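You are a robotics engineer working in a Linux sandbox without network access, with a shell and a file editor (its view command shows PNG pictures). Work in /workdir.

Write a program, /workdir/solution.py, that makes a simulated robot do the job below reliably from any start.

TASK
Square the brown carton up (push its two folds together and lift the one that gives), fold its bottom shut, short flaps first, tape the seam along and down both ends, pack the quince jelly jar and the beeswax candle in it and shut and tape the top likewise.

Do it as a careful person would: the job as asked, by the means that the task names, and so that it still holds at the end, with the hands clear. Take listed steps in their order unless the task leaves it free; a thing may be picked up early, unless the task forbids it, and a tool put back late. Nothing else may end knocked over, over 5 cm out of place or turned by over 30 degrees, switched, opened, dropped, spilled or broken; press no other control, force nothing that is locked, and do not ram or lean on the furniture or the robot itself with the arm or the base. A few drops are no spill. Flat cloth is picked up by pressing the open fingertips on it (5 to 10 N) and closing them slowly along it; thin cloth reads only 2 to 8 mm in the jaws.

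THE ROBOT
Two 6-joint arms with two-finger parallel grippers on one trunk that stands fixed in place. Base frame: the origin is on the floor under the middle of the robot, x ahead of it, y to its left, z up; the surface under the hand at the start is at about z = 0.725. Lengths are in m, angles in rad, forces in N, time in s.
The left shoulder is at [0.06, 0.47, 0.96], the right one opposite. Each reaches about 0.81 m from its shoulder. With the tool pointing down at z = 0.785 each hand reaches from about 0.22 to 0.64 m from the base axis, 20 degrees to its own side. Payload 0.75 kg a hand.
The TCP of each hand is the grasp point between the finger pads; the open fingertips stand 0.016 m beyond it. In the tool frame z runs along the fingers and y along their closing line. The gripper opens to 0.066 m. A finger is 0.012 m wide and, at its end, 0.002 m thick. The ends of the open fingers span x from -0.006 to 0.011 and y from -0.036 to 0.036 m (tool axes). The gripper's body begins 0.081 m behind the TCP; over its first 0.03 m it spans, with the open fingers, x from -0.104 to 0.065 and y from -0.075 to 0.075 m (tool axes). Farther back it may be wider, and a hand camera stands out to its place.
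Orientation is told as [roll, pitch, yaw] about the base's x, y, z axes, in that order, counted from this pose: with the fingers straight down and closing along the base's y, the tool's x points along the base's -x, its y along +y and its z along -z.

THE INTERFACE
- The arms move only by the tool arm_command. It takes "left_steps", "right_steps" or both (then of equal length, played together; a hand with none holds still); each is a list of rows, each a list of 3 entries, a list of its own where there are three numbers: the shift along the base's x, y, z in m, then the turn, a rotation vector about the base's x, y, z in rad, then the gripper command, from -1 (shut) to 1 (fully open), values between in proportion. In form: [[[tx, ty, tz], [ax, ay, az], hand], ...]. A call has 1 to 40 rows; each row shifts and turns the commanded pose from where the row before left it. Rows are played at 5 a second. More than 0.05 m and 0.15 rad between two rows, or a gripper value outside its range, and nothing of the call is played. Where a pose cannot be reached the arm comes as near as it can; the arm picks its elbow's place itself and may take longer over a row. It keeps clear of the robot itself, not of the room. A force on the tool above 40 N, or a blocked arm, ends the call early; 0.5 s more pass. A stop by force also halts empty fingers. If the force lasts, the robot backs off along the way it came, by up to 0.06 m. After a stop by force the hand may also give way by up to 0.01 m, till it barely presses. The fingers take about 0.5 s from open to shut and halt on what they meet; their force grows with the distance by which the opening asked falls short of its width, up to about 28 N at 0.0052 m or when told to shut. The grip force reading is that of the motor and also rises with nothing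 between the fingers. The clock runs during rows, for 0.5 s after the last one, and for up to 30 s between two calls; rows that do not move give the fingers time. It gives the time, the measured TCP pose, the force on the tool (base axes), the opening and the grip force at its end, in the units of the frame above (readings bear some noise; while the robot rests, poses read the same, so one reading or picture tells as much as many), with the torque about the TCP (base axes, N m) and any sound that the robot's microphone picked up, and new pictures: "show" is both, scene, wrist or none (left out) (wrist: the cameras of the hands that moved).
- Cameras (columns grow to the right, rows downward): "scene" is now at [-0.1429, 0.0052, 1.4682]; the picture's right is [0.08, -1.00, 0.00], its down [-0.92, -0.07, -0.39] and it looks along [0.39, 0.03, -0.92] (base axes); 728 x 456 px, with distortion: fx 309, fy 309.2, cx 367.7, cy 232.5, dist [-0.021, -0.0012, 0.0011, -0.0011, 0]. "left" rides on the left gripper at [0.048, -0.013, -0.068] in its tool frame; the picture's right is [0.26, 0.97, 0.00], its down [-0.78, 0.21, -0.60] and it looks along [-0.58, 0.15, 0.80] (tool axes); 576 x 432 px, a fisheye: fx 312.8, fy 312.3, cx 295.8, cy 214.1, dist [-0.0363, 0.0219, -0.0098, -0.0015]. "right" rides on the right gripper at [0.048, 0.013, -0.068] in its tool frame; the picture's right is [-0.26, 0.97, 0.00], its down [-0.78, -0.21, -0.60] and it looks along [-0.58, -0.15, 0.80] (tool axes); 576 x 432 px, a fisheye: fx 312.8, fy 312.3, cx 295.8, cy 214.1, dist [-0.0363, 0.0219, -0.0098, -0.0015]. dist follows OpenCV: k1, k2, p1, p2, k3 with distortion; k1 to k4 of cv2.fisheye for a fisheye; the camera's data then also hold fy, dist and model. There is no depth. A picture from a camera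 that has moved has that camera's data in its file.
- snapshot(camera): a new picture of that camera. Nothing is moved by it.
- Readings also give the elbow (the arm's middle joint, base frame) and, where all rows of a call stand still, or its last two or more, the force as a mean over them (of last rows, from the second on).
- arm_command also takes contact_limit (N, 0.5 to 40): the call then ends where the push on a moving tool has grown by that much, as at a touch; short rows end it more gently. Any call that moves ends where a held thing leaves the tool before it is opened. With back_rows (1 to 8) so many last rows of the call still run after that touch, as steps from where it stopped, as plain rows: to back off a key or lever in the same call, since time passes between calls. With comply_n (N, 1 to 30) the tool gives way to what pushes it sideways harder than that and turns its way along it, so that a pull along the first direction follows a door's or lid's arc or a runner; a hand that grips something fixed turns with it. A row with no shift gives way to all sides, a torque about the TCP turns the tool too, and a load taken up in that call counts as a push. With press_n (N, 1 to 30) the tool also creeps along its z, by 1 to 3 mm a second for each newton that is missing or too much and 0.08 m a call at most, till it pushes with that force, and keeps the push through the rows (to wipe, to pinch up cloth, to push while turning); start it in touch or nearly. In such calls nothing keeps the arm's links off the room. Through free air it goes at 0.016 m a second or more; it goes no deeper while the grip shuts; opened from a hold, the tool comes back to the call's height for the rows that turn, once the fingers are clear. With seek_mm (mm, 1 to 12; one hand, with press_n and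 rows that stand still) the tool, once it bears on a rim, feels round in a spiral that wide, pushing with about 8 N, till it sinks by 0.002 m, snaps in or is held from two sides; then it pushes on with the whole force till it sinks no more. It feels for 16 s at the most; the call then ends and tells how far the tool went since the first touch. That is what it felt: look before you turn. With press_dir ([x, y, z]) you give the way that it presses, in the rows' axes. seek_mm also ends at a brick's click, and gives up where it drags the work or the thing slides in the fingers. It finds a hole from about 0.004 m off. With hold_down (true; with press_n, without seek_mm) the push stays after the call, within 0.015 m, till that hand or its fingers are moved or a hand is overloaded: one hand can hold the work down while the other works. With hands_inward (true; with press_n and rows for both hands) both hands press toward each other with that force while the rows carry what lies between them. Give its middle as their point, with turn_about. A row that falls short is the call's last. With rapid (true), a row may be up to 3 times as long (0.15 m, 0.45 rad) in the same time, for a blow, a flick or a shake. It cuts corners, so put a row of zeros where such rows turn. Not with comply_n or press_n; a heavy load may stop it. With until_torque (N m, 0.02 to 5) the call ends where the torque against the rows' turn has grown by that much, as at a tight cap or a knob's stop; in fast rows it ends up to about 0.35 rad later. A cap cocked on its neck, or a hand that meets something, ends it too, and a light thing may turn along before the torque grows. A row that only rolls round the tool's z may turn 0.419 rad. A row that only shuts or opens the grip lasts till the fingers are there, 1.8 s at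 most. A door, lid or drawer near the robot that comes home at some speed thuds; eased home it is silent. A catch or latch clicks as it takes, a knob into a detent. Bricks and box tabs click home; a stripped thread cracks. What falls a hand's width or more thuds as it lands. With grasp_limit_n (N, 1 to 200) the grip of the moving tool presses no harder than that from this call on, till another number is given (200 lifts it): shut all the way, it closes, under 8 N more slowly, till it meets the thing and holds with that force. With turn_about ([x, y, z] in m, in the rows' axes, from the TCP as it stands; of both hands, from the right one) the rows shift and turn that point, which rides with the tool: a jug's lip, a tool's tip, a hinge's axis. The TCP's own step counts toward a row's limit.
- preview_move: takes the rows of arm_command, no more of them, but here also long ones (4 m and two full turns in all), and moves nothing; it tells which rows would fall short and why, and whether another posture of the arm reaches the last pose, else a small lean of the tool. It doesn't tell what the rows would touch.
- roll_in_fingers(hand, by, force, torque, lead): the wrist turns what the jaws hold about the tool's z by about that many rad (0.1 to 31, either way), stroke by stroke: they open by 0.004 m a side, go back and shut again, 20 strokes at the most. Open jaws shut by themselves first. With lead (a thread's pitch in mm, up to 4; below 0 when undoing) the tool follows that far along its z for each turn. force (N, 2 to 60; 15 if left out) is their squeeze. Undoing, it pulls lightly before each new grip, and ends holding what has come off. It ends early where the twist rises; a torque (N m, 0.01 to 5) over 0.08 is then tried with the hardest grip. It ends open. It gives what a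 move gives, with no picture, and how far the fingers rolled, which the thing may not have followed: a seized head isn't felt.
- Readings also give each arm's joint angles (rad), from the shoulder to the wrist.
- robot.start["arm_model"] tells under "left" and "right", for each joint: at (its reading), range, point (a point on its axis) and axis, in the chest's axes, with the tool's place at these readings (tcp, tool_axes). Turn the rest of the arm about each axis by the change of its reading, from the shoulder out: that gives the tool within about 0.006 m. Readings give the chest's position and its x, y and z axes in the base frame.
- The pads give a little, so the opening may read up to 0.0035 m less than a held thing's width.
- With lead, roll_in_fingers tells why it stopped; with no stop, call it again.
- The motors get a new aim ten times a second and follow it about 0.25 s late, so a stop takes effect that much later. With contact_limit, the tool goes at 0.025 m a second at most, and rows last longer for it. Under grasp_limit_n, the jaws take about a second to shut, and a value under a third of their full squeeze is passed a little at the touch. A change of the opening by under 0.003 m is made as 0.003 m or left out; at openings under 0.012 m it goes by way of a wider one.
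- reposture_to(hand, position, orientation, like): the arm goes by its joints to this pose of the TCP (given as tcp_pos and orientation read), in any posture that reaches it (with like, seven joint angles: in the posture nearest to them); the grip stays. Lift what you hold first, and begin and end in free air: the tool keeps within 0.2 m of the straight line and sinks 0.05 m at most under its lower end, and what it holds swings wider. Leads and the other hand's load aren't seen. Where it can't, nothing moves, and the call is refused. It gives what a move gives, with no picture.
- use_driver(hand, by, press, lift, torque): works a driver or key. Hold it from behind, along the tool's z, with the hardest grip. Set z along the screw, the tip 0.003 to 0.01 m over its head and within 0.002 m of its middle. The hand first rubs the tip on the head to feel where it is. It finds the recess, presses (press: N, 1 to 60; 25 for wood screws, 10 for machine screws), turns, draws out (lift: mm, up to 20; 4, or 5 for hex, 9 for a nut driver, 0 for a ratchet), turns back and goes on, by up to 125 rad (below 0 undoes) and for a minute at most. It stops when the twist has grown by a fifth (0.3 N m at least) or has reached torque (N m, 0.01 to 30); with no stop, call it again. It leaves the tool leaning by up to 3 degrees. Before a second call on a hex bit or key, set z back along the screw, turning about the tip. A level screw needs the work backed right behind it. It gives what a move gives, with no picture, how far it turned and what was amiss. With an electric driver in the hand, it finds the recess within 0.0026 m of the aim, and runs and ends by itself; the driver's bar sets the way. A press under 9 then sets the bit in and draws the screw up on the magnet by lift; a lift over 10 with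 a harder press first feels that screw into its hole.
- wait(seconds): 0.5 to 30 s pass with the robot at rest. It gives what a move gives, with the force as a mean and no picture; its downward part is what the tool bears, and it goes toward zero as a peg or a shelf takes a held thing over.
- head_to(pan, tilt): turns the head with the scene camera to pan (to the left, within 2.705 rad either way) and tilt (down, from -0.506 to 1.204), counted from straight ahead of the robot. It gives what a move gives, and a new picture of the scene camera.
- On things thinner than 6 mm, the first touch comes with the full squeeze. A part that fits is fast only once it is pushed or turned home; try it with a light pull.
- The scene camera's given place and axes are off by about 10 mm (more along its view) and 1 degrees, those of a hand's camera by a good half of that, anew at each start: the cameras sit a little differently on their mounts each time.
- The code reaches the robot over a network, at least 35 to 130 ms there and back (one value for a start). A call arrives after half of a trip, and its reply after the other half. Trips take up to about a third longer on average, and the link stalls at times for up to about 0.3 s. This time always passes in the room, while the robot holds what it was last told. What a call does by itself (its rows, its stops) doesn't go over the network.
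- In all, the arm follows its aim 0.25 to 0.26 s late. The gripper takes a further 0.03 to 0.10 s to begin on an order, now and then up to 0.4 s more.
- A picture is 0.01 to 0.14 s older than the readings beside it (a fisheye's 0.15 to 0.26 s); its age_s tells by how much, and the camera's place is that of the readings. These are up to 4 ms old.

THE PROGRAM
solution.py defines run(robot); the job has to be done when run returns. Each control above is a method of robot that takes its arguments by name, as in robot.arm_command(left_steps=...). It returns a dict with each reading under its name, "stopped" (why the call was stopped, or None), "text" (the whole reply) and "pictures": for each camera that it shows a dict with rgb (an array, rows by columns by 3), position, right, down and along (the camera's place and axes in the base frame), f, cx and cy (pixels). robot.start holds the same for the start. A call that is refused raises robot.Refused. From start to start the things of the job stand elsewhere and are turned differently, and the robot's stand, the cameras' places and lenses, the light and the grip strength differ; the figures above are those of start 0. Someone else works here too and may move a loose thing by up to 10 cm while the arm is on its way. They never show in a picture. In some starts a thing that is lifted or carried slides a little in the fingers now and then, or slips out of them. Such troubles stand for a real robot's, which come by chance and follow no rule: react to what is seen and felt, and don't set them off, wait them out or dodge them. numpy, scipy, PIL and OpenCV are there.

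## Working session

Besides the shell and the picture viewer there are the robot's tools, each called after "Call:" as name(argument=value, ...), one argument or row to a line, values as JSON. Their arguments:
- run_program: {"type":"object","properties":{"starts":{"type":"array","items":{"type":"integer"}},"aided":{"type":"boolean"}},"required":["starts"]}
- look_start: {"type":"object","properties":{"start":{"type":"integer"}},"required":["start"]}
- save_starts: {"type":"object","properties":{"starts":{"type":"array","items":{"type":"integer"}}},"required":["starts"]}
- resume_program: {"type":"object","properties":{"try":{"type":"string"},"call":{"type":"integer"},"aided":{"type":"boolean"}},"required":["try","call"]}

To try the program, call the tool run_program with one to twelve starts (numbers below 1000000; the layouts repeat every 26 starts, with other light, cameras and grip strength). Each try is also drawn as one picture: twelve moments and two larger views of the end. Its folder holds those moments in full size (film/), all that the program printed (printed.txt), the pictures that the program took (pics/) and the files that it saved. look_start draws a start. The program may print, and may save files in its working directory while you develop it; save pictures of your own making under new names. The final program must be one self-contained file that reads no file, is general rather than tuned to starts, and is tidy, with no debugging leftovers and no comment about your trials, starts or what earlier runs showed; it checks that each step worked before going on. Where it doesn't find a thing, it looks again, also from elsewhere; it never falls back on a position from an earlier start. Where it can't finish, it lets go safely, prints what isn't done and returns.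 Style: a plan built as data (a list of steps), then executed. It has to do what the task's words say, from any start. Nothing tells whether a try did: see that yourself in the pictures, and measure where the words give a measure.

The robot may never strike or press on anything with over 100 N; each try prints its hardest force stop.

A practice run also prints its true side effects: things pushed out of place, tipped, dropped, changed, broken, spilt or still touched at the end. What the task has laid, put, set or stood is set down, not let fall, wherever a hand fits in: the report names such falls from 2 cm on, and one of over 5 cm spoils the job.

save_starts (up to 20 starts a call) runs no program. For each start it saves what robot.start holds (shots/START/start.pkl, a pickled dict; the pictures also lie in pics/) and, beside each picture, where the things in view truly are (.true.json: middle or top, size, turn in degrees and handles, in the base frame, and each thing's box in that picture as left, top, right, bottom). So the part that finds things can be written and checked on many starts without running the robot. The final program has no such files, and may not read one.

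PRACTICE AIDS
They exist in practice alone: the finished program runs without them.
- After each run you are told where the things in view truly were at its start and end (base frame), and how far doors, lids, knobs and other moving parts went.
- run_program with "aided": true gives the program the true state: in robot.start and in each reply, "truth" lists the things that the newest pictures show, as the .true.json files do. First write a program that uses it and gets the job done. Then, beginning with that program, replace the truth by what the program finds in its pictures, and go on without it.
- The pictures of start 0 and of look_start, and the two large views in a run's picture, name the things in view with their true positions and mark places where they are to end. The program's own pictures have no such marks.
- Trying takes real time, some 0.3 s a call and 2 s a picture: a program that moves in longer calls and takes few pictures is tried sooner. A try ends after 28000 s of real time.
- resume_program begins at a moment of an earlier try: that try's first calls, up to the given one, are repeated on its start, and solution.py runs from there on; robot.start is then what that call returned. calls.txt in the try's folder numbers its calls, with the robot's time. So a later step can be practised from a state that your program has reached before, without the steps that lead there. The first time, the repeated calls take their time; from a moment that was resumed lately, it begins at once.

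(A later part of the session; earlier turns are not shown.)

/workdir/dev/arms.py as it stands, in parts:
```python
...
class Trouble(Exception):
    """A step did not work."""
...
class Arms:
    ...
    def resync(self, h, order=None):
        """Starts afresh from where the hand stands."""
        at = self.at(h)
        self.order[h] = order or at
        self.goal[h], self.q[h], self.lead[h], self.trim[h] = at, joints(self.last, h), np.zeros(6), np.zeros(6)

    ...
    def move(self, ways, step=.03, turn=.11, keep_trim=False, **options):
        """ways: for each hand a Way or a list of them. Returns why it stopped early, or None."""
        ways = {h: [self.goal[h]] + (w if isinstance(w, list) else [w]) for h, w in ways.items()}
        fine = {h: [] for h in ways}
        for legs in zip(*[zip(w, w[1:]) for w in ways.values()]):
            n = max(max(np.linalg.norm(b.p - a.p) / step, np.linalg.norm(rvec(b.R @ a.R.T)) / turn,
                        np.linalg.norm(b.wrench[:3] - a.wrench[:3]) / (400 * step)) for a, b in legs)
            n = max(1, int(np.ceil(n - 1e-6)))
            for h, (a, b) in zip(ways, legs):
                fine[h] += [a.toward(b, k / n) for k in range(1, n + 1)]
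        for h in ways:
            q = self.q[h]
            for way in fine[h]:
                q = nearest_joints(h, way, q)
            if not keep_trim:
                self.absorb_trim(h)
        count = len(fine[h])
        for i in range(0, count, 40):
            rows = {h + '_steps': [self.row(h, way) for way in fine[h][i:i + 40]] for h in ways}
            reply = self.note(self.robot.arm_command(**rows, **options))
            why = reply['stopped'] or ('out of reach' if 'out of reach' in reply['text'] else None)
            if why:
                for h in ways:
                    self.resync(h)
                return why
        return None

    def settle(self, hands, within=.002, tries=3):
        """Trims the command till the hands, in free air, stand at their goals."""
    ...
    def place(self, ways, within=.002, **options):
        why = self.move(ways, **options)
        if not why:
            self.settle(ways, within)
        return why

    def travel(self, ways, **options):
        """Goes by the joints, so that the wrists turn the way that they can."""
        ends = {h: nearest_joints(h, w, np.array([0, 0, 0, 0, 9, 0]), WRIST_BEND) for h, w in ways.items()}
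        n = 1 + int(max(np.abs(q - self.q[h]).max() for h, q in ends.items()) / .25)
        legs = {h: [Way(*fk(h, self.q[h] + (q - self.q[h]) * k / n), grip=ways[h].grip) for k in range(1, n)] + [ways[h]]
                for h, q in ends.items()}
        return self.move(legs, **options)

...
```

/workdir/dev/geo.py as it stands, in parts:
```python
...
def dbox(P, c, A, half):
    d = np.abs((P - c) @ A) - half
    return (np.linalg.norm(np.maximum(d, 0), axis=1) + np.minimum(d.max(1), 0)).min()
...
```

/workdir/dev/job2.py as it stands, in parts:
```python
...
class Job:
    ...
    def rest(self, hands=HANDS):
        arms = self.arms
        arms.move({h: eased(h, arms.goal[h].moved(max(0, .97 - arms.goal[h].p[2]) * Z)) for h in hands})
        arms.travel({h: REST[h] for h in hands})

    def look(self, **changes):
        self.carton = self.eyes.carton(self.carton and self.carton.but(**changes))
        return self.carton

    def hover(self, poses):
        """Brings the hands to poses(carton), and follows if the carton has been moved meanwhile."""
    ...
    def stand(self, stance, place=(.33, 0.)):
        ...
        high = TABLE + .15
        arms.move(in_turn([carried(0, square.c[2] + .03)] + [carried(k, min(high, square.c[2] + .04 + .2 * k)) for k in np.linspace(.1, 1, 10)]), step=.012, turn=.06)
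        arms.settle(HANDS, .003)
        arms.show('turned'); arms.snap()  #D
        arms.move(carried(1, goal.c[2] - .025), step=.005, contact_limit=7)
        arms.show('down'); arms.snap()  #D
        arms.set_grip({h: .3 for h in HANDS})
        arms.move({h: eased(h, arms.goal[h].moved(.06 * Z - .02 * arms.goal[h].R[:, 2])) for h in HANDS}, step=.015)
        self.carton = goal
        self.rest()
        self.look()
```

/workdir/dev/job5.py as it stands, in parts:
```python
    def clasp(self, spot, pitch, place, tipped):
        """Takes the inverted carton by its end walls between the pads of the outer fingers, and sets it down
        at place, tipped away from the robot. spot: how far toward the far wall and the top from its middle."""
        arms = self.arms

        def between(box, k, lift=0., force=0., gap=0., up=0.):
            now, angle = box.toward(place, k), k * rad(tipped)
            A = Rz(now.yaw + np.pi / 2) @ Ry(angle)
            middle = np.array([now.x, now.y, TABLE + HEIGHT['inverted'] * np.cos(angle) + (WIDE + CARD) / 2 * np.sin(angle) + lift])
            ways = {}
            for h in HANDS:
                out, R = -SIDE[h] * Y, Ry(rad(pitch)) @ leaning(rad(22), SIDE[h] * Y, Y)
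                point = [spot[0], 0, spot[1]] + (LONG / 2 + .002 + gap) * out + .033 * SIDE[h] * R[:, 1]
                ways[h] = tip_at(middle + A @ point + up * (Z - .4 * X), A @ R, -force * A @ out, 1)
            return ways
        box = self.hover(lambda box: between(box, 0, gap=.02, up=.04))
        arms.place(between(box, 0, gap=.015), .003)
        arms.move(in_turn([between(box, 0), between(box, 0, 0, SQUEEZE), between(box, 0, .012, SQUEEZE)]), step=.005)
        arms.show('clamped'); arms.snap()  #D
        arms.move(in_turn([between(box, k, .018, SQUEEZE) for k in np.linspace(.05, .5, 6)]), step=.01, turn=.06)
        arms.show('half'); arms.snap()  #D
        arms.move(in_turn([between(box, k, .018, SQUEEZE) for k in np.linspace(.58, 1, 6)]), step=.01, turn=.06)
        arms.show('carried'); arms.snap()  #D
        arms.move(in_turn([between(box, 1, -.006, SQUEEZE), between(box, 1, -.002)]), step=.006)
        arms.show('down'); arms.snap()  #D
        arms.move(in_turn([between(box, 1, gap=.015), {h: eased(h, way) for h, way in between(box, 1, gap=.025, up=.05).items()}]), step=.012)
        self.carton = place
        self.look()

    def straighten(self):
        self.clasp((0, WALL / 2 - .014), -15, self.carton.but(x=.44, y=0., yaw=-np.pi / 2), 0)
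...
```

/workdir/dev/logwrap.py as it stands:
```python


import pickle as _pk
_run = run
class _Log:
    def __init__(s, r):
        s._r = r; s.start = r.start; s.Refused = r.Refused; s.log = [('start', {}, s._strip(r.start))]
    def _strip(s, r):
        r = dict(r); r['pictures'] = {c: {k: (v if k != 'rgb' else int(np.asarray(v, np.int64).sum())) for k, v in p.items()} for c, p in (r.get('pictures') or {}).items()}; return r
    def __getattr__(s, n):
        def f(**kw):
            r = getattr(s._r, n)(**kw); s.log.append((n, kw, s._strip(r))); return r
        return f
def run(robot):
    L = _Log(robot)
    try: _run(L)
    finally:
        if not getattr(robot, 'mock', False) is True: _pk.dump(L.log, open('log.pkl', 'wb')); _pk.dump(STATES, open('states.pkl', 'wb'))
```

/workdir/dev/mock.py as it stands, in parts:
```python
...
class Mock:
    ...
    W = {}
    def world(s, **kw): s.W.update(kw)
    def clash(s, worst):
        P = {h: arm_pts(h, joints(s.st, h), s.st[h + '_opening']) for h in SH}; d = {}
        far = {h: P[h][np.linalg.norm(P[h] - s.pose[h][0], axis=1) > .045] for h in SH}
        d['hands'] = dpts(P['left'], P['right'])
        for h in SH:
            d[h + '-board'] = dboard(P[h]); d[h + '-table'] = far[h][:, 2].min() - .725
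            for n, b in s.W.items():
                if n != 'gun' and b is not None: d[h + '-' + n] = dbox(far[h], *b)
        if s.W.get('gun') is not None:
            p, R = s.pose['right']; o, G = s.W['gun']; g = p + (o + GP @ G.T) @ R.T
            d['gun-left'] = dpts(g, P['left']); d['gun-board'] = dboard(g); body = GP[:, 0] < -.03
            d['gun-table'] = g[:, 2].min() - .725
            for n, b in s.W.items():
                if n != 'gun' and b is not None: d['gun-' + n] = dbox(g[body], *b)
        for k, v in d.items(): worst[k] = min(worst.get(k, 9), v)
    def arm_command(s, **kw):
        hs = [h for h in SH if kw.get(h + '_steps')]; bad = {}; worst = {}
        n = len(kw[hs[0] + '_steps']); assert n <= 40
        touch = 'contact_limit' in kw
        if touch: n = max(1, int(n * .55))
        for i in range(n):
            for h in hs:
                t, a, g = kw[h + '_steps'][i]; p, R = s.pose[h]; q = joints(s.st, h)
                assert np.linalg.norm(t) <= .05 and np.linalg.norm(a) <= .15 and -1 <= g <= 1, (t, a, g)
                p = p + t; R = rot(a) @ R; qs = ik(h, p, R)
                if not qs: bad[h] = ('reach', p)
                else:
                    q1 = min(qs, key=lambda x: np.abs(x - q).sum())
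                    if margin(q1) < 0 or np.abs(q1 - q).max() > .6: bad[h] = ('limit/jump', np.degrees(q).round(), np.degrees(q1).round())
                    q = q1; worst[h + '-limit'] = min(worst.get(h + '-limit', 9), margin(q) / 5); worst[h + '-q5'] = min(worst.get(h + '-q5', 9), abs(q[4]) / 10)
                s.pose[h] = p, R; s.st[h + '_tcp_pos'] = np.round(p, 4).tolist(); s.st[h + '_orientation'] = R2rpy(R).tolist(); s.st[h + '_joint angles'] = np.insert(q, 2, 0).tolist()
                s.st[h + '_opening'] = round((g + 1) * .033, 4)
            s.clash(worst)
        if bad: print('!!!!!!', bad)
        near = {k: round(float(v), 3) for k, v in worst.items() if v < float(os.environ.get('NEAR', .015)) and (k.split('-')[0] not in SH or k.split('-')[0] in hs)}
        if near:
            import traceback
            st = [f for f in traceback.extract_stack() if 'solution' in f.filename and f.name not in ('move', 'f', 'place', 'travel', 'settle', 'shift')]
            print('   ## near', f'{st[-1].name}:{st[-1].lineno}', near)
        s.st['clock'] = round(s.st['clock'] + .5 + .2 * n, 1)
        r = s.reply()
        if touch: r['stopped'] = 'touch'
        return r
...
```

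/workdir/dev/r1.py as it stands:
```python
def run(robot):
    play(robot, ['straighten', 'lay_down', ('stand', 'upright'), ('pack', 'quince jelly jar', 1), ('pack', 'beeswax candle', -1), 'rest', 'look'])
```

View /workdir/v/a.png

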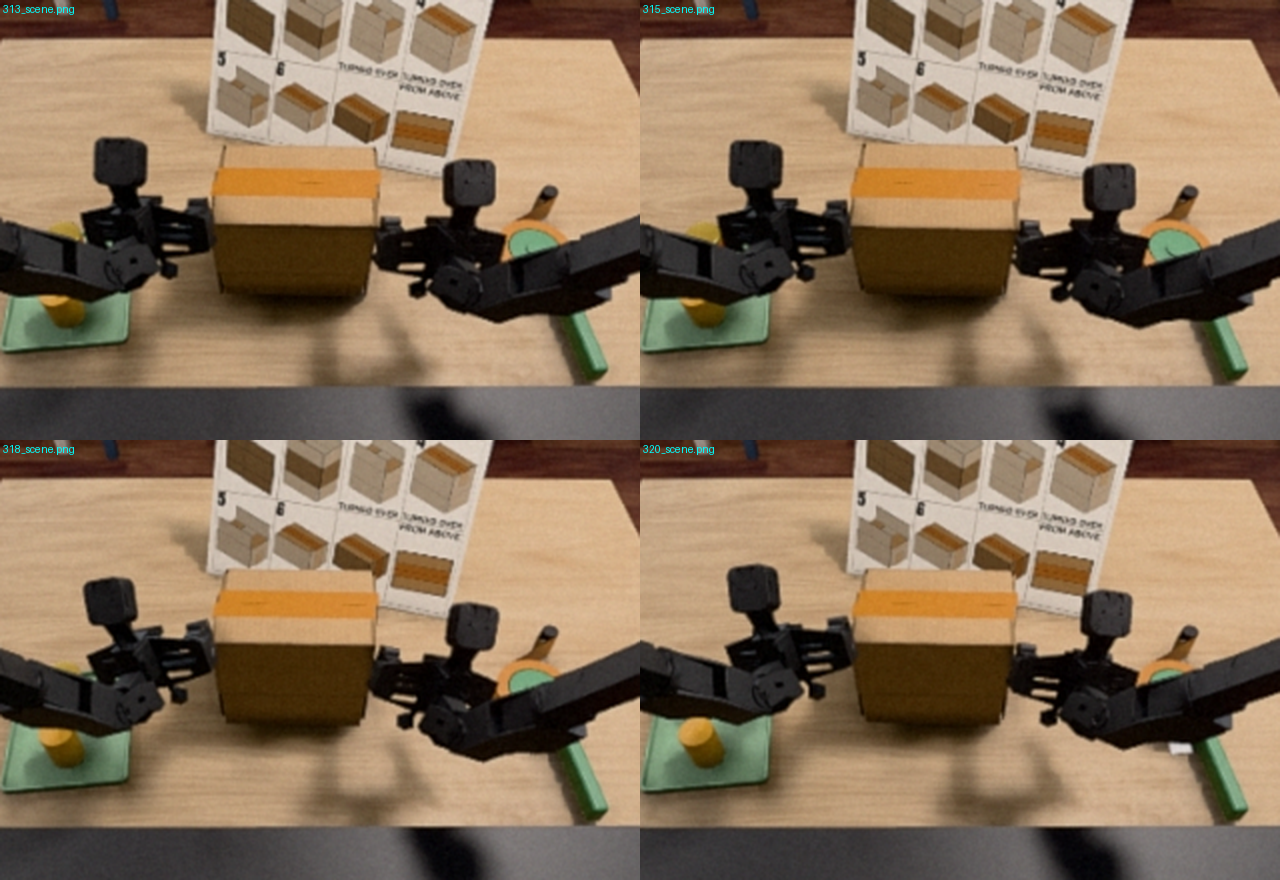

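```bash
cd /workdir/dev; python3 - <<'E'
s=open('arms.py').read()
s=s.replace('''                for h in ways:
                    self.resync(h)
                return why
        return None
''','''                for h in ways:
                    self.resync(h)
                if 'contact_limit' not in options:
                    raise Trouble(why)
                return True
        return False
''').replace("Returns why it stopped early, or None.","Tells whether a contact_limit ended it.")
s=s.replace('''        why = self.move(ways, **options)
        if not why:
            self.settle(ways, within)
        return why
''','''        self.move(ways, **options)
        self.settle(ways, within)
''').replace("        return self.move(legs, **options)","        self.move(legs, **options)")
open('arms.py','w').write(s)
s=open('job5.py').read()
s=s.replace("        self.carton = place\n        self.look()","        self.carton = place\n        arms.world(carton=place)  #D\n        self.rest()\n        self.look()")
open('job5.py','w').write(s)
s=open('job2.py').read()
s=s.replace("        return self.carton\n\n    def hover","        self.arms.world(carton=self.carton)  #D\n        return self.carton\n\n    def hover")
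s=s.replace("        self.carton = goal\n        self.rest()","        self.carton = goal\n        arms.world(carton=goal)  #D\n        self.rest()")
open('job2.py','w').write(s)
s=open('mock.py').read()
s=s.replace("    def world(s, **kw): s.W.update(kw)","""    C = None
    def world(s, **kw):
        if 'carton' in kw:
            c = kw.pop('carton'); v = np.cross(c.t, c.u)
            if c.stance == 'lying': s.C = (c.c, np.column_stack([c.u, Z, c.t]), np.array([.1 + .0645 * abs(np.cos(c.angle)), .002 + .0645 * np.sin(c.angle), .1165]))
            else:
                up = .066 * max(np.cos(c.flaps).max(), 0); lo = .725; hi = c.top[2] + up
                s.C = (np.r_[c.c[:2], (lo + hi) / 2], np.column_stack([c.u, v, Z]), np.array([.1035, .068, (hi - lo) / 2]))
        s.W.update(kw)""")
s=s.replace("            for n, b in s.W.items():\n                if n != 'gun' and b is not None: d[h","            if s.travel and s.C: d[h + '-travel'] = dbox(P[h], *s.C)\n            for n, b in s.W.items():\n                if n != 'gun' and b is not None: d[h")
s=s.replace("        touch = 'contact_limit' in kw\n","        touch = 'contact_limit' in kw\n        import traceback; s.travel = any(f.name == 'travel' for f in traceback.extract_stack())\n")
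open('mock.py','w').write(s)
E
./mk.sh ord.py model.py truth.py job1.py job2.py job3.py job4.py job5.py r1.py; NEAR=.025 python3 mock.py ../runs/064_start0 -1 | cut -c1-160 | grep -E '##|!!|Err|Trou|STEP'; python3 res.py 068
```

```text
==== STEP straighten t 388.5
   ## near clasp:902 {'hands': 0.02}
   ## near clasp:904 {'hands': 0.025}
==== STEP lay_down t 410.8
   ## near hover:521 {'left-travel': -0.005, 'right-travel': -0.005}
   ## near clasp:906 {'hands': 0.02}
   ## near clasp:908 {'hands': 0.022}
==== STEP stand upright t 435.9
   ## near stand:650 {'left-board': 0.012, 'right-board': 0.012}
   ## near stand:650 {'left-board': 0.021, 'right-board': 0.021}
   ## near stand:650 {'left-board': 0.017, 'right-board': 0.017}
   ## near stand:651 {'left-board': 0.012, 'right-board': 0.012}
   ## near set_grip:224 {'left-board': 0.02, 'right-board': 0.019}
==== STEP pack quince jelly jar 1 t 464.7
==== STEP pack beeswax candle -1 t 489.5
   ## near pack:933 {'left-travel': 0.016}
==== STEP rest t 519.3
==== STEP look t 526.7
[('look', 392.9, 253), ('look', 394.0, 253), ('look', 394.7, 253), ('look', 397.3, 253), ('look', 400.4, 268), ('look', 403.4, 268), ('look', 405.6, 268), ('look', 407.7, 268), ('straighten', 408.8, 268), ('look', 413.0, 268), ('look', 414.1, 268), ('look', 415.4, 268), ('look', 418.9, 268), ('look', 421.3, 268), ('look', 424.6, 268), ('look', 427.7, 268), ('look', 430.5, 268)]
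```

```bash
cd /workdir/dev; ls -la; wc -l *.py; cat mk.sh; cat r1.py; cat dbg.py
```

```text
total 164
drwxr-xr-x 3 agent agent  4096 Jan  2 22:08 .
drwxr-xr-x 8 agent agent  4096 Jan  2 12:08 ..
-rw-r--r-- 1 agent agent  8406 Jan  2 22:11 arms.py
-rw-r--r-- 1 agent agent  2264 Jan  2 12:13 cam.py
-rw-r--r-- 1 agent agent  4889 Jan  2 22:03 dbg.py
-rw-r--r-- 1 agent agent  1228 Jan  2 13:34 fric.py
-rw-r--r-- 1 agent agent  2044 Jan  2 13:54 geo.py
-rw-r--r-- 1 agent agent  3198 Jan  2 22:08 job1.py
-rw-r--r-- 1 agent agent  9673 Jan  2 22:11 job2.py
-rw-r--r-- 1 agent agent  4334 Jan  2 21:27 job3.py
-rw-r--r-- 1 agent agent  7990 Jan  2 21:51 job4.py
-rw-r--r-- 1 agent agent  4016 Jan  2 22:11 job5.py
-rw-r--r-- 1 agent agent  2488 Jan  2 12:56 kin.py
-rw-r--r-- 1 agent agent   806 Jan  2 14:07 lg.py
-rw-r--r-- 1 agent agent   731 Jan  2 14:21 logwrap.py
-rwxr-xr-x 1 agent agent   132 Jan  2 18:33 mk.sh
-rw-r--r-- 1 agent agent  5421 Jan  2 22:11 mock.py
-rw-r--r-- 1 agent agent  2060 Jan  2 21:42 model.py
-rw-r--r-- 1 agent agent  1121 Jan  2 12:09 mont.py
drwxr-xr-x 2 agent agent  4096 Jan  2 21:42 old
-rw-r--r-- 1 agent agent 14845 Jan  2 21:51 ord.py
-rwxr-xr-x 1 agent agent   206 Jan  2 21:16 p.sh
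-rw-r--r-- 1 agent agent   163 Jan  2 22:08 r1.py
-rw-r--r-- 1 agent agent   931 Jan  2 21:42 res.py
-rw-r--r-- 1 agent agent   413 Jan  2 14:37 rips.py
-rw-r--r-- 1 agent agent   985 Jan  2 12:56 stiff.py
-rw-r--r-- 1 agent agent  2632 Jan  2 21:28 t10.py
-rw-r--r-- 1 agent agent  1177 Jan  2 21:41 t11.py
-rw-r--r-- 1 agent agent  1496 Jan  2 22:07 t12.py
-rw-r--r-- 1 agent agent  3226 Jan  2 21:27 truth.py
  193 arms.py
   37 cam.py
   74 dbg.py
   23 fric.py
   33 geo.py
   72 job1.py
  193 job2.py
   67 job3.py
  143 job4.py
   70 job5.py
   44 kin.py
   10 lg.py
   18 logwrap.py
   85 mock.py
   50 model.py
   17 mont.py
    1 ord.py
    2 r1.py
   11 res.py
    7 rips.py
   21 stiff.py
   45 t10.py
   20 t11.py
   21 t12.py
   45 truth.py
 1302 total
#!/bin/bash
cd /workdir/dev; (echo "from scipy.spatial import cKDTree"; cat kin.py arms.py dbg.py "$@" logwrap.py) > ../solution.py
def run(robot):
    play(robot, ['straighten', 'lay_down', ('stand', 'upright'), ('pack', 'quince jelly jar', 1), ('pack', 'beeswax candle', -1), 'rest', 'look'])
import pickle, copy
STATES = {}
def _pack(v):
    if isinstance(v, Way): return ('__way', v.p.copy(), v.R.copy(), v.wrench.copy(), v.grip)
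    if type(v).__name__ == 'Carton': return ('__carton', {n: getattr(v, n) for n in ('stance', 'x', 'y', 'yaw', 'angle', 'flaps', 'taped')})
    if isinstance(v, dict): return {k: _pack(x) for k, x in v.items()}
    return copy.deepcopy(v)
def _unpack(v):
    if isinstance(v, tuple) and len(v) == 5 and isinstance(v[0], str) and v[0] == '__way': return Way(v[1], v[2], v[3][:3], v[4], v[3][3:])
    if isinstance(v, tuple) and len(v) == 2 and isinstance(v[0], str) and v[0] == '__carton': return Carton(**v[1])
    if isinstance(v, dict): return {k: _unpack(x) for k, x in v.items()}
    return v
np.set_printoptions(precision=3, suppress=True, linewidth=200)
class Dbg(Arms):
    quiet = False
    def __init__(s, robot):
        s.T = {}; s.now = {}; s.sounds = []; super().__init__(robot); s.note(robot.start)
        if 'RESUME' in globals(): s.__dict__.update(_unpack(pickle.loads(RESUME)))
        if getattr(robot._r, 'mock', 0) is True: robot._r.pose = {h: (s.order[h].p, s.order[h].R) for h in HANDS}
    def note(s, r):
        if r.get('truth'):
            s.now = {t['name'].replace('brown carton ', ''): t for t in r['truth']}; s.T.update(s.now)
        for l in r.get('text', '').split('\n'):
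            if 'out of reach' in l or 'sound' in l.lower() or 'heard' in l.lower(): print('   !!!' if 'reach' in l else '   ))', l[:200])
        if r.get('stopped'): print('   STOP', r['stopped'][:110])
        if hasattr(s, 'lead'): STATES[round(r.get('clock', s.last['clock']), 1)] = _pack({k: v for k, v in s.__dict__.items() if k not in ('robot', 'last', 'now', 'job')})
        return super().note(r)
    def world(s, **kw):
        if s.last.get('mock') or getattr(s.robot._r, 'mock', 0) is True: s.robot._r.world(**kw)
    def show(s, tag, *hs):
        for h in hs or HANDS:
            a, g = s.at(h), s.goal[h]
            print(tag, h[0], 't', s.last['clock'], *([np.degrees(joints(s.last, h)).round()] if s.last.get('mock') else []), 'p', a.p, 'e', np.round((a.p - g.p) * 1000), np.round(np.degrees(rvec(a.R @ g.R.T))), 'F', s.last[h + '_ft_force'], 'op', s.opening(h))
    def snap(s, c='scene', say=True):
        r = s.note(s.robot.snapshot(camera=c))
        if say and r.get('truth'): s.state()
        return r['pictures'][c]
    def state(s):
        T = s.now; g = lambda n: ('%.0f' % (T[n]['now'] + 0.01)) if n in T else '?'
        w = [T[n]['now'] for n in ('left wall', 'right wall') if n in T] + [180 - T[n]['now'] for n in ('back wall',) if n in T]
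        o = ['wall', '%.0f' % w[0] if w else '?']
        for e in ('bottom', 'top'): o += [e[0] + '[' + ' '.join(g(f'{k} {e} flap') for k in ('left', 'right', 'front', 'back')) + ']']
        for n, t in T.items():
            if n == 'brown carton' or ('tape gun' in n and getattr(s, 'gun', 0)): o.append(f"{n[-3:]} {t['centre']} y{t['yaw']} t{t['tilt']}")
            elif 'tape' in n and 'gun' not in n: o.append(str(t))
        print('   TRUE', *o)
def cpose(b):
    T = b.now; exs = []; eys = []
    for n, s in (('front bottom flap', -1), ('back bottom flap', 1), ('front top flap', 1), ('back top flap', -1)):
        if n in T: exs.append(s * np.array(T[n]['axis']))
    for n in ('left wall', 'back wall', 'right wall'):
        if n in T: eys.append(-np.array(T[n]['axis']))
    ex = unit(np.mean(exs, 0)); ey = np.mean(eys, 0); ey = unit(ey - ex * (ey @ ex)); ez = np.cross(ex, ey)
    w = [T[n]['now'] for n in ('left wall', 'right wall') if n in T] + [180 - T[n]['now'] for n in ('back wall',) if n in T]
    th = rad(w[0]); c = np.array(T['brown carton']['centre']) + .0018 * ez + .0645 * (np.cos(th) * ex + np.sin(th) * ez)
    return c, np.column_stack([ex, ey, ez]), th
def stand(b):
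    if getattr(b, 'expect', None) and b.last.get('mock'): return b.expect
    b.snap(); c, C, th = cpose(b); ex = unit(C[:, 0] * [1, 1, 0])
    if ex[1] > 0: ex = -ex
    return c + .0507 * Z, ex, np.cross(Z, ex)
def play(robot, steps, **state):
    """Runs steps, and keeps the whole state after each, to be resumed from."""
    j = Job(robot); j.__dict__.update(_unpack(j.arms.__dict__.pop('jobstate', {}))); j.eyes.__dict__.update(_unpack(j.arms.__dict__.pop('eyestate', {}))); j.__dict__.update(state)
    if j.carton is not None: j.eyes.began = 1
    for st in steps:
        name, *args = st if isinstance(st, tuple) else (st,)
        print('==== STEP', name, *args, 't', j.arms.last['clock'])
        getattr(j, name)(*args)
        j.arms.wait(.5); t = round(j.arms.last['clock'], 1)
        STATES[t]['jobstate'] = _pack({k: v for k, v in j.__dict__.items() if k not in ('arms', 'eyes')})
        STATES[t]['eyestate'] = _pack({k: v for k, v in j.eyes.__dict__.items() if k not in ('arms', 'b', 'robot')})
        STATES[t]['after'] = name
    return j
```

```bash
cd /workdir/dev; cat kin.py arms.py
```

```text
import numpy as np
from scipy.spatial.transform import Rotation as Rot
R0 = np.diag([-1., 1., -1.])
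X, Y, Z = np.eye(3)
rad = np.radians
def rpy2R(o): return Rot.from_euler('xyz', o).as_matrix() @ R0
def R2rpy(R): return Rot.from_matrix(R @ R0.T).as_euler('xyz')
def rot(v): return Rot.from_rotvec(v).as_matrix()
def rvec(R): return Rot.from_matrix(R).as_rotvec()
def unit(v):
    v = np.asarray(v, float); return v / np.linalg.norm(v)
def frame(z, y):
    z = unit(z); y = np.asarray(y, float); y = unit(y - z * (y @ z)); return np.column_stack([np.cross(y, z), y, z])
SH = {'left': np.array([0.06, 0.47, 0.96]), 'right': np.array([0.06, -0.47, 0.96])}
LIM = np.array([[-3.054, 3.054], [-1.815, 1.2217], [0.035, 3.1067], [-3.054, 3.054], [-1.8326, 2.199], [-3.054, 3.054]])
def Ry(a): c, s = np.cos(a), np.sin(a); return np.array([[c, 0, s], [0, 1, 0], [-s, 0, c]])
def Rz(a): c, s = np.cos(a), np.sin(a); return np.array([[c, -s, 0], [s, c, 0], [0, 0, 1]])
def Rx(a): c, s = np.cos(a), np.sin(a); return np.array([[1, 0, 0], [0, c, -s], [0, s, c]])
def fk(h, q, full=False):
    g = 1 if h == 'right' else -1
    A = Rz(g * q[0]); B = A @ Ry(q[1]); el = SH[h] + B @ [0.06, 0, 0.3]
    C = B @ Ry(q[2]); D = C @ Rz(g * q[3]); wr = el + C @ [0, 0, 0.3]
    E = D @ Ry(q[4]); F = E @ Rz(g * q[5]); p = wr + F @ [0, 0, 0.2]
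    if full: return p, F, [SH[h], SH[h], el, el, wr, wr], [g * Z, A[:, 1], A[:, 1], g * C[:, 2], D[:, 1], g * E[:, 2]]
    return p, F
def ik(h, p, R):
    g = 1 if h == 'right' else -1
    w = np.asarray(p) - 0.2 * R[:, 2] - SH[h]
    a = np.arctan2(w[1], w[0]); r = np.hypot(w[0], w[1]); d = np.linalg.norm(w); l1 = np.hypot(.06, .3); off = np.arctan2(.06, .3)
    c = (d * d - l1 * l1 - .09) / (2 * l1 * .3)
    if abs(c) > 1: return []
    e = np.arccos(c); q2 = np.arctan2(r, w[2]) - np.arctan2(.3 * np.sin(e), l1 + .3 * np.cos(e)) - off; q3 = e + off
    M = (Rz(a) @ Ry(q2 + q3)).T @ R
    out = []
    for s in (1, -1):
        q5 = s * np.arccos(np.clip(M[2, 2], -1, 1)); q4 = np.arctan2(s * M[1, 2], s * M[0, 2]); q6 = np.arctan2(s * M[2, 1], -s * M[2, 0])
        out.append(np.array([g * a, q2, q3, g * q4, q5, g * q6]))
    return out
def margin(q): return np.min(np.minimum(q - LIM[:, 0], LIM[:, 1] - q))
def joints(L, h): return np.delete(np.array(L[h + '_joint angles']), 2)
KP = np.array([70., 250, 250, 80, 120, 15])
def jac(h, q):
    p, F, pts, axs = fk(h, q, True)
    return np.array([np.r_[np.cross(a, p - o), a] for o, a in zip(pts, axs)]).T
HANDS = ('left', 'right')
SIDE = {'left': -1, 'right': 1}
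TABLE = 0.725
DRAG = np.array([.001, .012, .008, .003, .004, .005])
WRIST_BEND = np.eye(6)[4]


class Trouble(Exception):
    """A step did not work."""


class Way:
    """A pose of a hand, with the wrench that it is to exert there and its grip command."""

    def __init__(self, p, R, force=(0, 0, 0), grip=None, torque=(0, 0, 0)):
        self.p, self.R, self.grip = np.array(p, float), R, grip
        self.wrench = np.r_[force, torque].astype(float)

    def moved(self, shift=0., force=(0, 0, 0), grip=None):
        return Way(self.p + shift, self.R, force, grip)

    def toward(self, other, k):
        mix = self.wrench + k * (other.wrench - self.wrench)
        R = rot(k * rvec(other.R @ self.R.T)) @ self.R
        return Way(self.p + k * (other.p - self.p), R, mix[:3], other.grip, mix[3:])

    @property
    def tip(self):
        return self.p + .016 * self.R[:, 2]


def tip_at(point, R, force=(0, 0, 0), grip=None):
    return Way(point - .016 * R[:, 2], R, force, grip)


def eased(hand, way, reach=.58):
    """The same place, with the tool leaning toward its shoulder as far as the reach demands."""
    R = way.R
    for _ in range(90):
        wrist = way.tip - .216 * R[:, 2] - SH[hand]
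        if np.linalg.norm(wrist) <= reach:
            break
        R = rot(.015 * unit(np.cross(R[:, 2], wrist))) @ R
    return Way(way.tip - .016 * R[:, 2], R, way.wrench[:3], way.grip, way.wrench[3:])


def nearest_joints(hand, way, near, weights=1):
    options = [q for q in ik(hand, way.p, way.R) if margin(q) > 0]
    if not options:
        raise Trouble(f'the {hand} hand cannot reach {np.round(way.p, 3)}')
    return min(options, key=lambda q: np.abs(weights * (q - near)).sum())


class Arms:
    """Moves the hands along poses, leading the soft joints by their friction and their load."""

    def __init__(self, robot):
        self.robot, self.last, self.sounds = robot, robot.start, []
        self.order, self.goal, self.q, self.lead, self.trim, self.grip, self.load = {}, {}, {}, {}, {}, {}, {}
        for h in HANDS:
            self.load[h] = None
            self.grip[h] = -1. if self.last[h + '_grasp_force'] > 5 else float(np.clip(self.opening(h) / .033 - 1, -1, 1))
            self.resync(h)

    def note(self, reply):
        if 'left_tcp_pos' in reply:
            self.last = reply
        self.sounds += str(reply.get('heard') or '').replace(',', ' ').split()
        return reply

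    def at(self, h):
        return Way(self.last[h + '_tcp_pos'], rpy2R(self.last[h + '_orientation']))

    def opening(self, h):
        return self.last[h + '_opening']

    def force(self, h):
        return np.array(self.last[h + '_ft_force'])

    def resync(self, h, order=None):
        """Starts afresh from where the hand stands."""
        at = self.at(h)
        self.order[h] = order or at
        self.goal[h], self.q[h], self.lead[h], self.trim[h] = at, joints(self.last, h), np.zeros(6), np.zeros(6)

    def absorb_trim(self, h):
        """Keeps a share of the last trim for good: it tells of an offset of the commanded pose."""
        d = .6 * self.trim[h]
        self.order[h] = Way(self.order[h].p - d[:3], rot(-d[3:]) @ self.order[h].R)
        self.trim[h] = np.zeros(6)

    def row(self, h, way):
        q = nearest_joints(h, way, self.q[h])
        if np.abs(q - self.q[h]).max() > .8:
            raise Trouble(f'the {h} wrist would have to flip at {np.round(way.p, 3)}')
        self.lead[h] = np.clip(self.lead[h] + 8 * (q - self.q[h]), -DRAG, DRAG)
        wrench = way.wrench.copy()
        if self.load[h] is not None:
            weight, centre = self.load[h]
            wrench += weight * np.r_[Z, np.cross(way.R @ centre, Z)]
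        J = jac(h, q)
        d = self.trim[h] + J @ (self.lead[h] + J.T @ wrench / KP)
        shift = clipped(way.p + d[:3] - self.order[h].p, .0495)
        turn = clipped(rvec(rot(d[3:]) @ way.R @ self.order[h].R.T), .149)
        self.order[h] = Way(self.order[h].p + shift, rot(turn) @ self.order[h].R)
        self.goal[h], self.q[h] = way, q
        if way.grip is not None:
            self.grip[h] = float(way.grip)
        return [shift.tolist(), turn.tolist(), self.grip[h]]

    def move(self, ways, step=.03, turn=.11, keep_trim=False, **options):
        """ways: for each hand a Way or a list of them. Tells whether a contact_limit ended it."""
        ways = {h: [self.goal[h]] + (w if isinstance(w, list) else [w]) for h, w in ways.items()}
        fine = {h: [] for h in ways}
        for legs in zip(*[zip(w, w[1:]) for w in ways.values()]):
            n = max(max(np.linalg.norm(b.p - a.p) / step, np.linalg.norm(rvec(b.R @ a.R.T)) / turn,
                        np.linalg.norm(b.wrench[:3] - a.wrench[:3]) / (400 * step)) for a, b in legs)
            n = max(1, int(np.ceil(n - 1e-6)))
            for h, (a, b) in zip(ways, legs):
                fine[h] += [a.toward(b, k / n) for k in range(1, n + 1)]
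        for h in ways:
            q = self.q[h]
            for way in fine[h]:
                q = nearest_joints(h, way, q)
            if not keep_trim:
                self.absorb_trim(h)
        count = len(fine[h])
        for i in range(0, count, 40):
            rows = {h + '_steps': [self.row(h, way) for way in fine[h][i:i + 40]] for h in ways}
            reply = self.note(self.robot.arm_command(**rows, **options))
            why = reply['stopped'] or ('out of reach' if 'out of reach' in reply['text'] else None)
            if why:
                for h in ways:
                    self.resync(h)
                if 'contact_limit' not in options:
                    raise Trouble(why)
                return True
        return False

    def settle(self, hands, within=.002, tries=3):
        """Trims the command till the hands, in free air, stand at their goals."""
        for _ in range(tries):
            off = [h for h in hands if np.linalg.norm(self.at(h).p - self.goal[h].p) > within]
            if not off:
                return
            for h in off:
                at, goal, J = self.at(h), self.goal[h], jac(h, self.q[h])
                miss = np.r_[clipped(goal.p - at.p, .015), clipped(rvec(goal.R @ at.R.T), .06)]
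                turn = np.linalg.solve(J.T @ J + 1e-4 * np.eye(6), J.T @ miss)
                back = (turn * self.lead[h] < 0) & (np.abs(turn) > .002)
                self.lead[h] = np.where(back, .3 * self.lead[h], self.lead[h])
                self.trim[h] = self.trim[h] + .9 * miss
            self.move({h: self.goal[h] for h in off}, keep_trim=True)

    def place(self, ways, within=.002, **options):
        self.move(ways, **options)
        self.settle(ways, within)

    def travel(self, ways, **options):
        """Goes by the joints, so that the wrists turn the way that they can."""
        ends = {h: nearest_joints(h, w, np.array([0, 0, 0, 0, 9, 0]), WRIST_BEND) for h, w in ways.items()}
        n = 1 + int(max(np.abs(q - self.q[h]).max() for h, q in ends.items()) / .25)
        legs = {h: [Way(*fk(h, self.q[h] + (q - self.q[h]) * k / n), grip=ways[h].grip) for k in range(1, n)] + [ways[h]]
                for h, q in ends.items()}
        self.move(legs, **options)

    def shift(self, h, shift, **options):
        return self.move({h: self.goal[h].moved(shift)}, **options)

    def touch(self, h, depth):
        """Lowers the hand till it meets something, and tells where its fingertips were then."""
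        if not self.shift(h, -depth * Z, step=.004, contact_limit=4):
            raise Trouble(f'the {h} hand felt nothing beneath it')
        return self.at(h).tip

    def set_grip(self, grips, rows=4, **options):
        self.grip.update(grips)
        steps = {h + '_steps': [[[0, 0, 0], [0, 0, 0], float(g)]] * rows for h, g in grips.items()}
        if self.note(self.robot.arm_command(**steps, **options))['stopped']:
            for h in grips:
                self.resync(h)

    def wait(self, seconds):
        self.note(self.robot.wait(seconds=seconds))

    def reposture(self, h, way, branch):
        q = ik(h, way.p, way.R)[0 if branch > 0 else 1]
        self.note(self.robot.reposture_to(hand=h, position=way.p.tolist(), orientation=R2rpy(way.R).tolist(), like=np.insert(q, 2, 0).tolist()))
        self.resync(h, way.moved())


def clipped(v, limit):
    return v * min(1., limit / max(np.linalg.norm(v), 1e-9))
```

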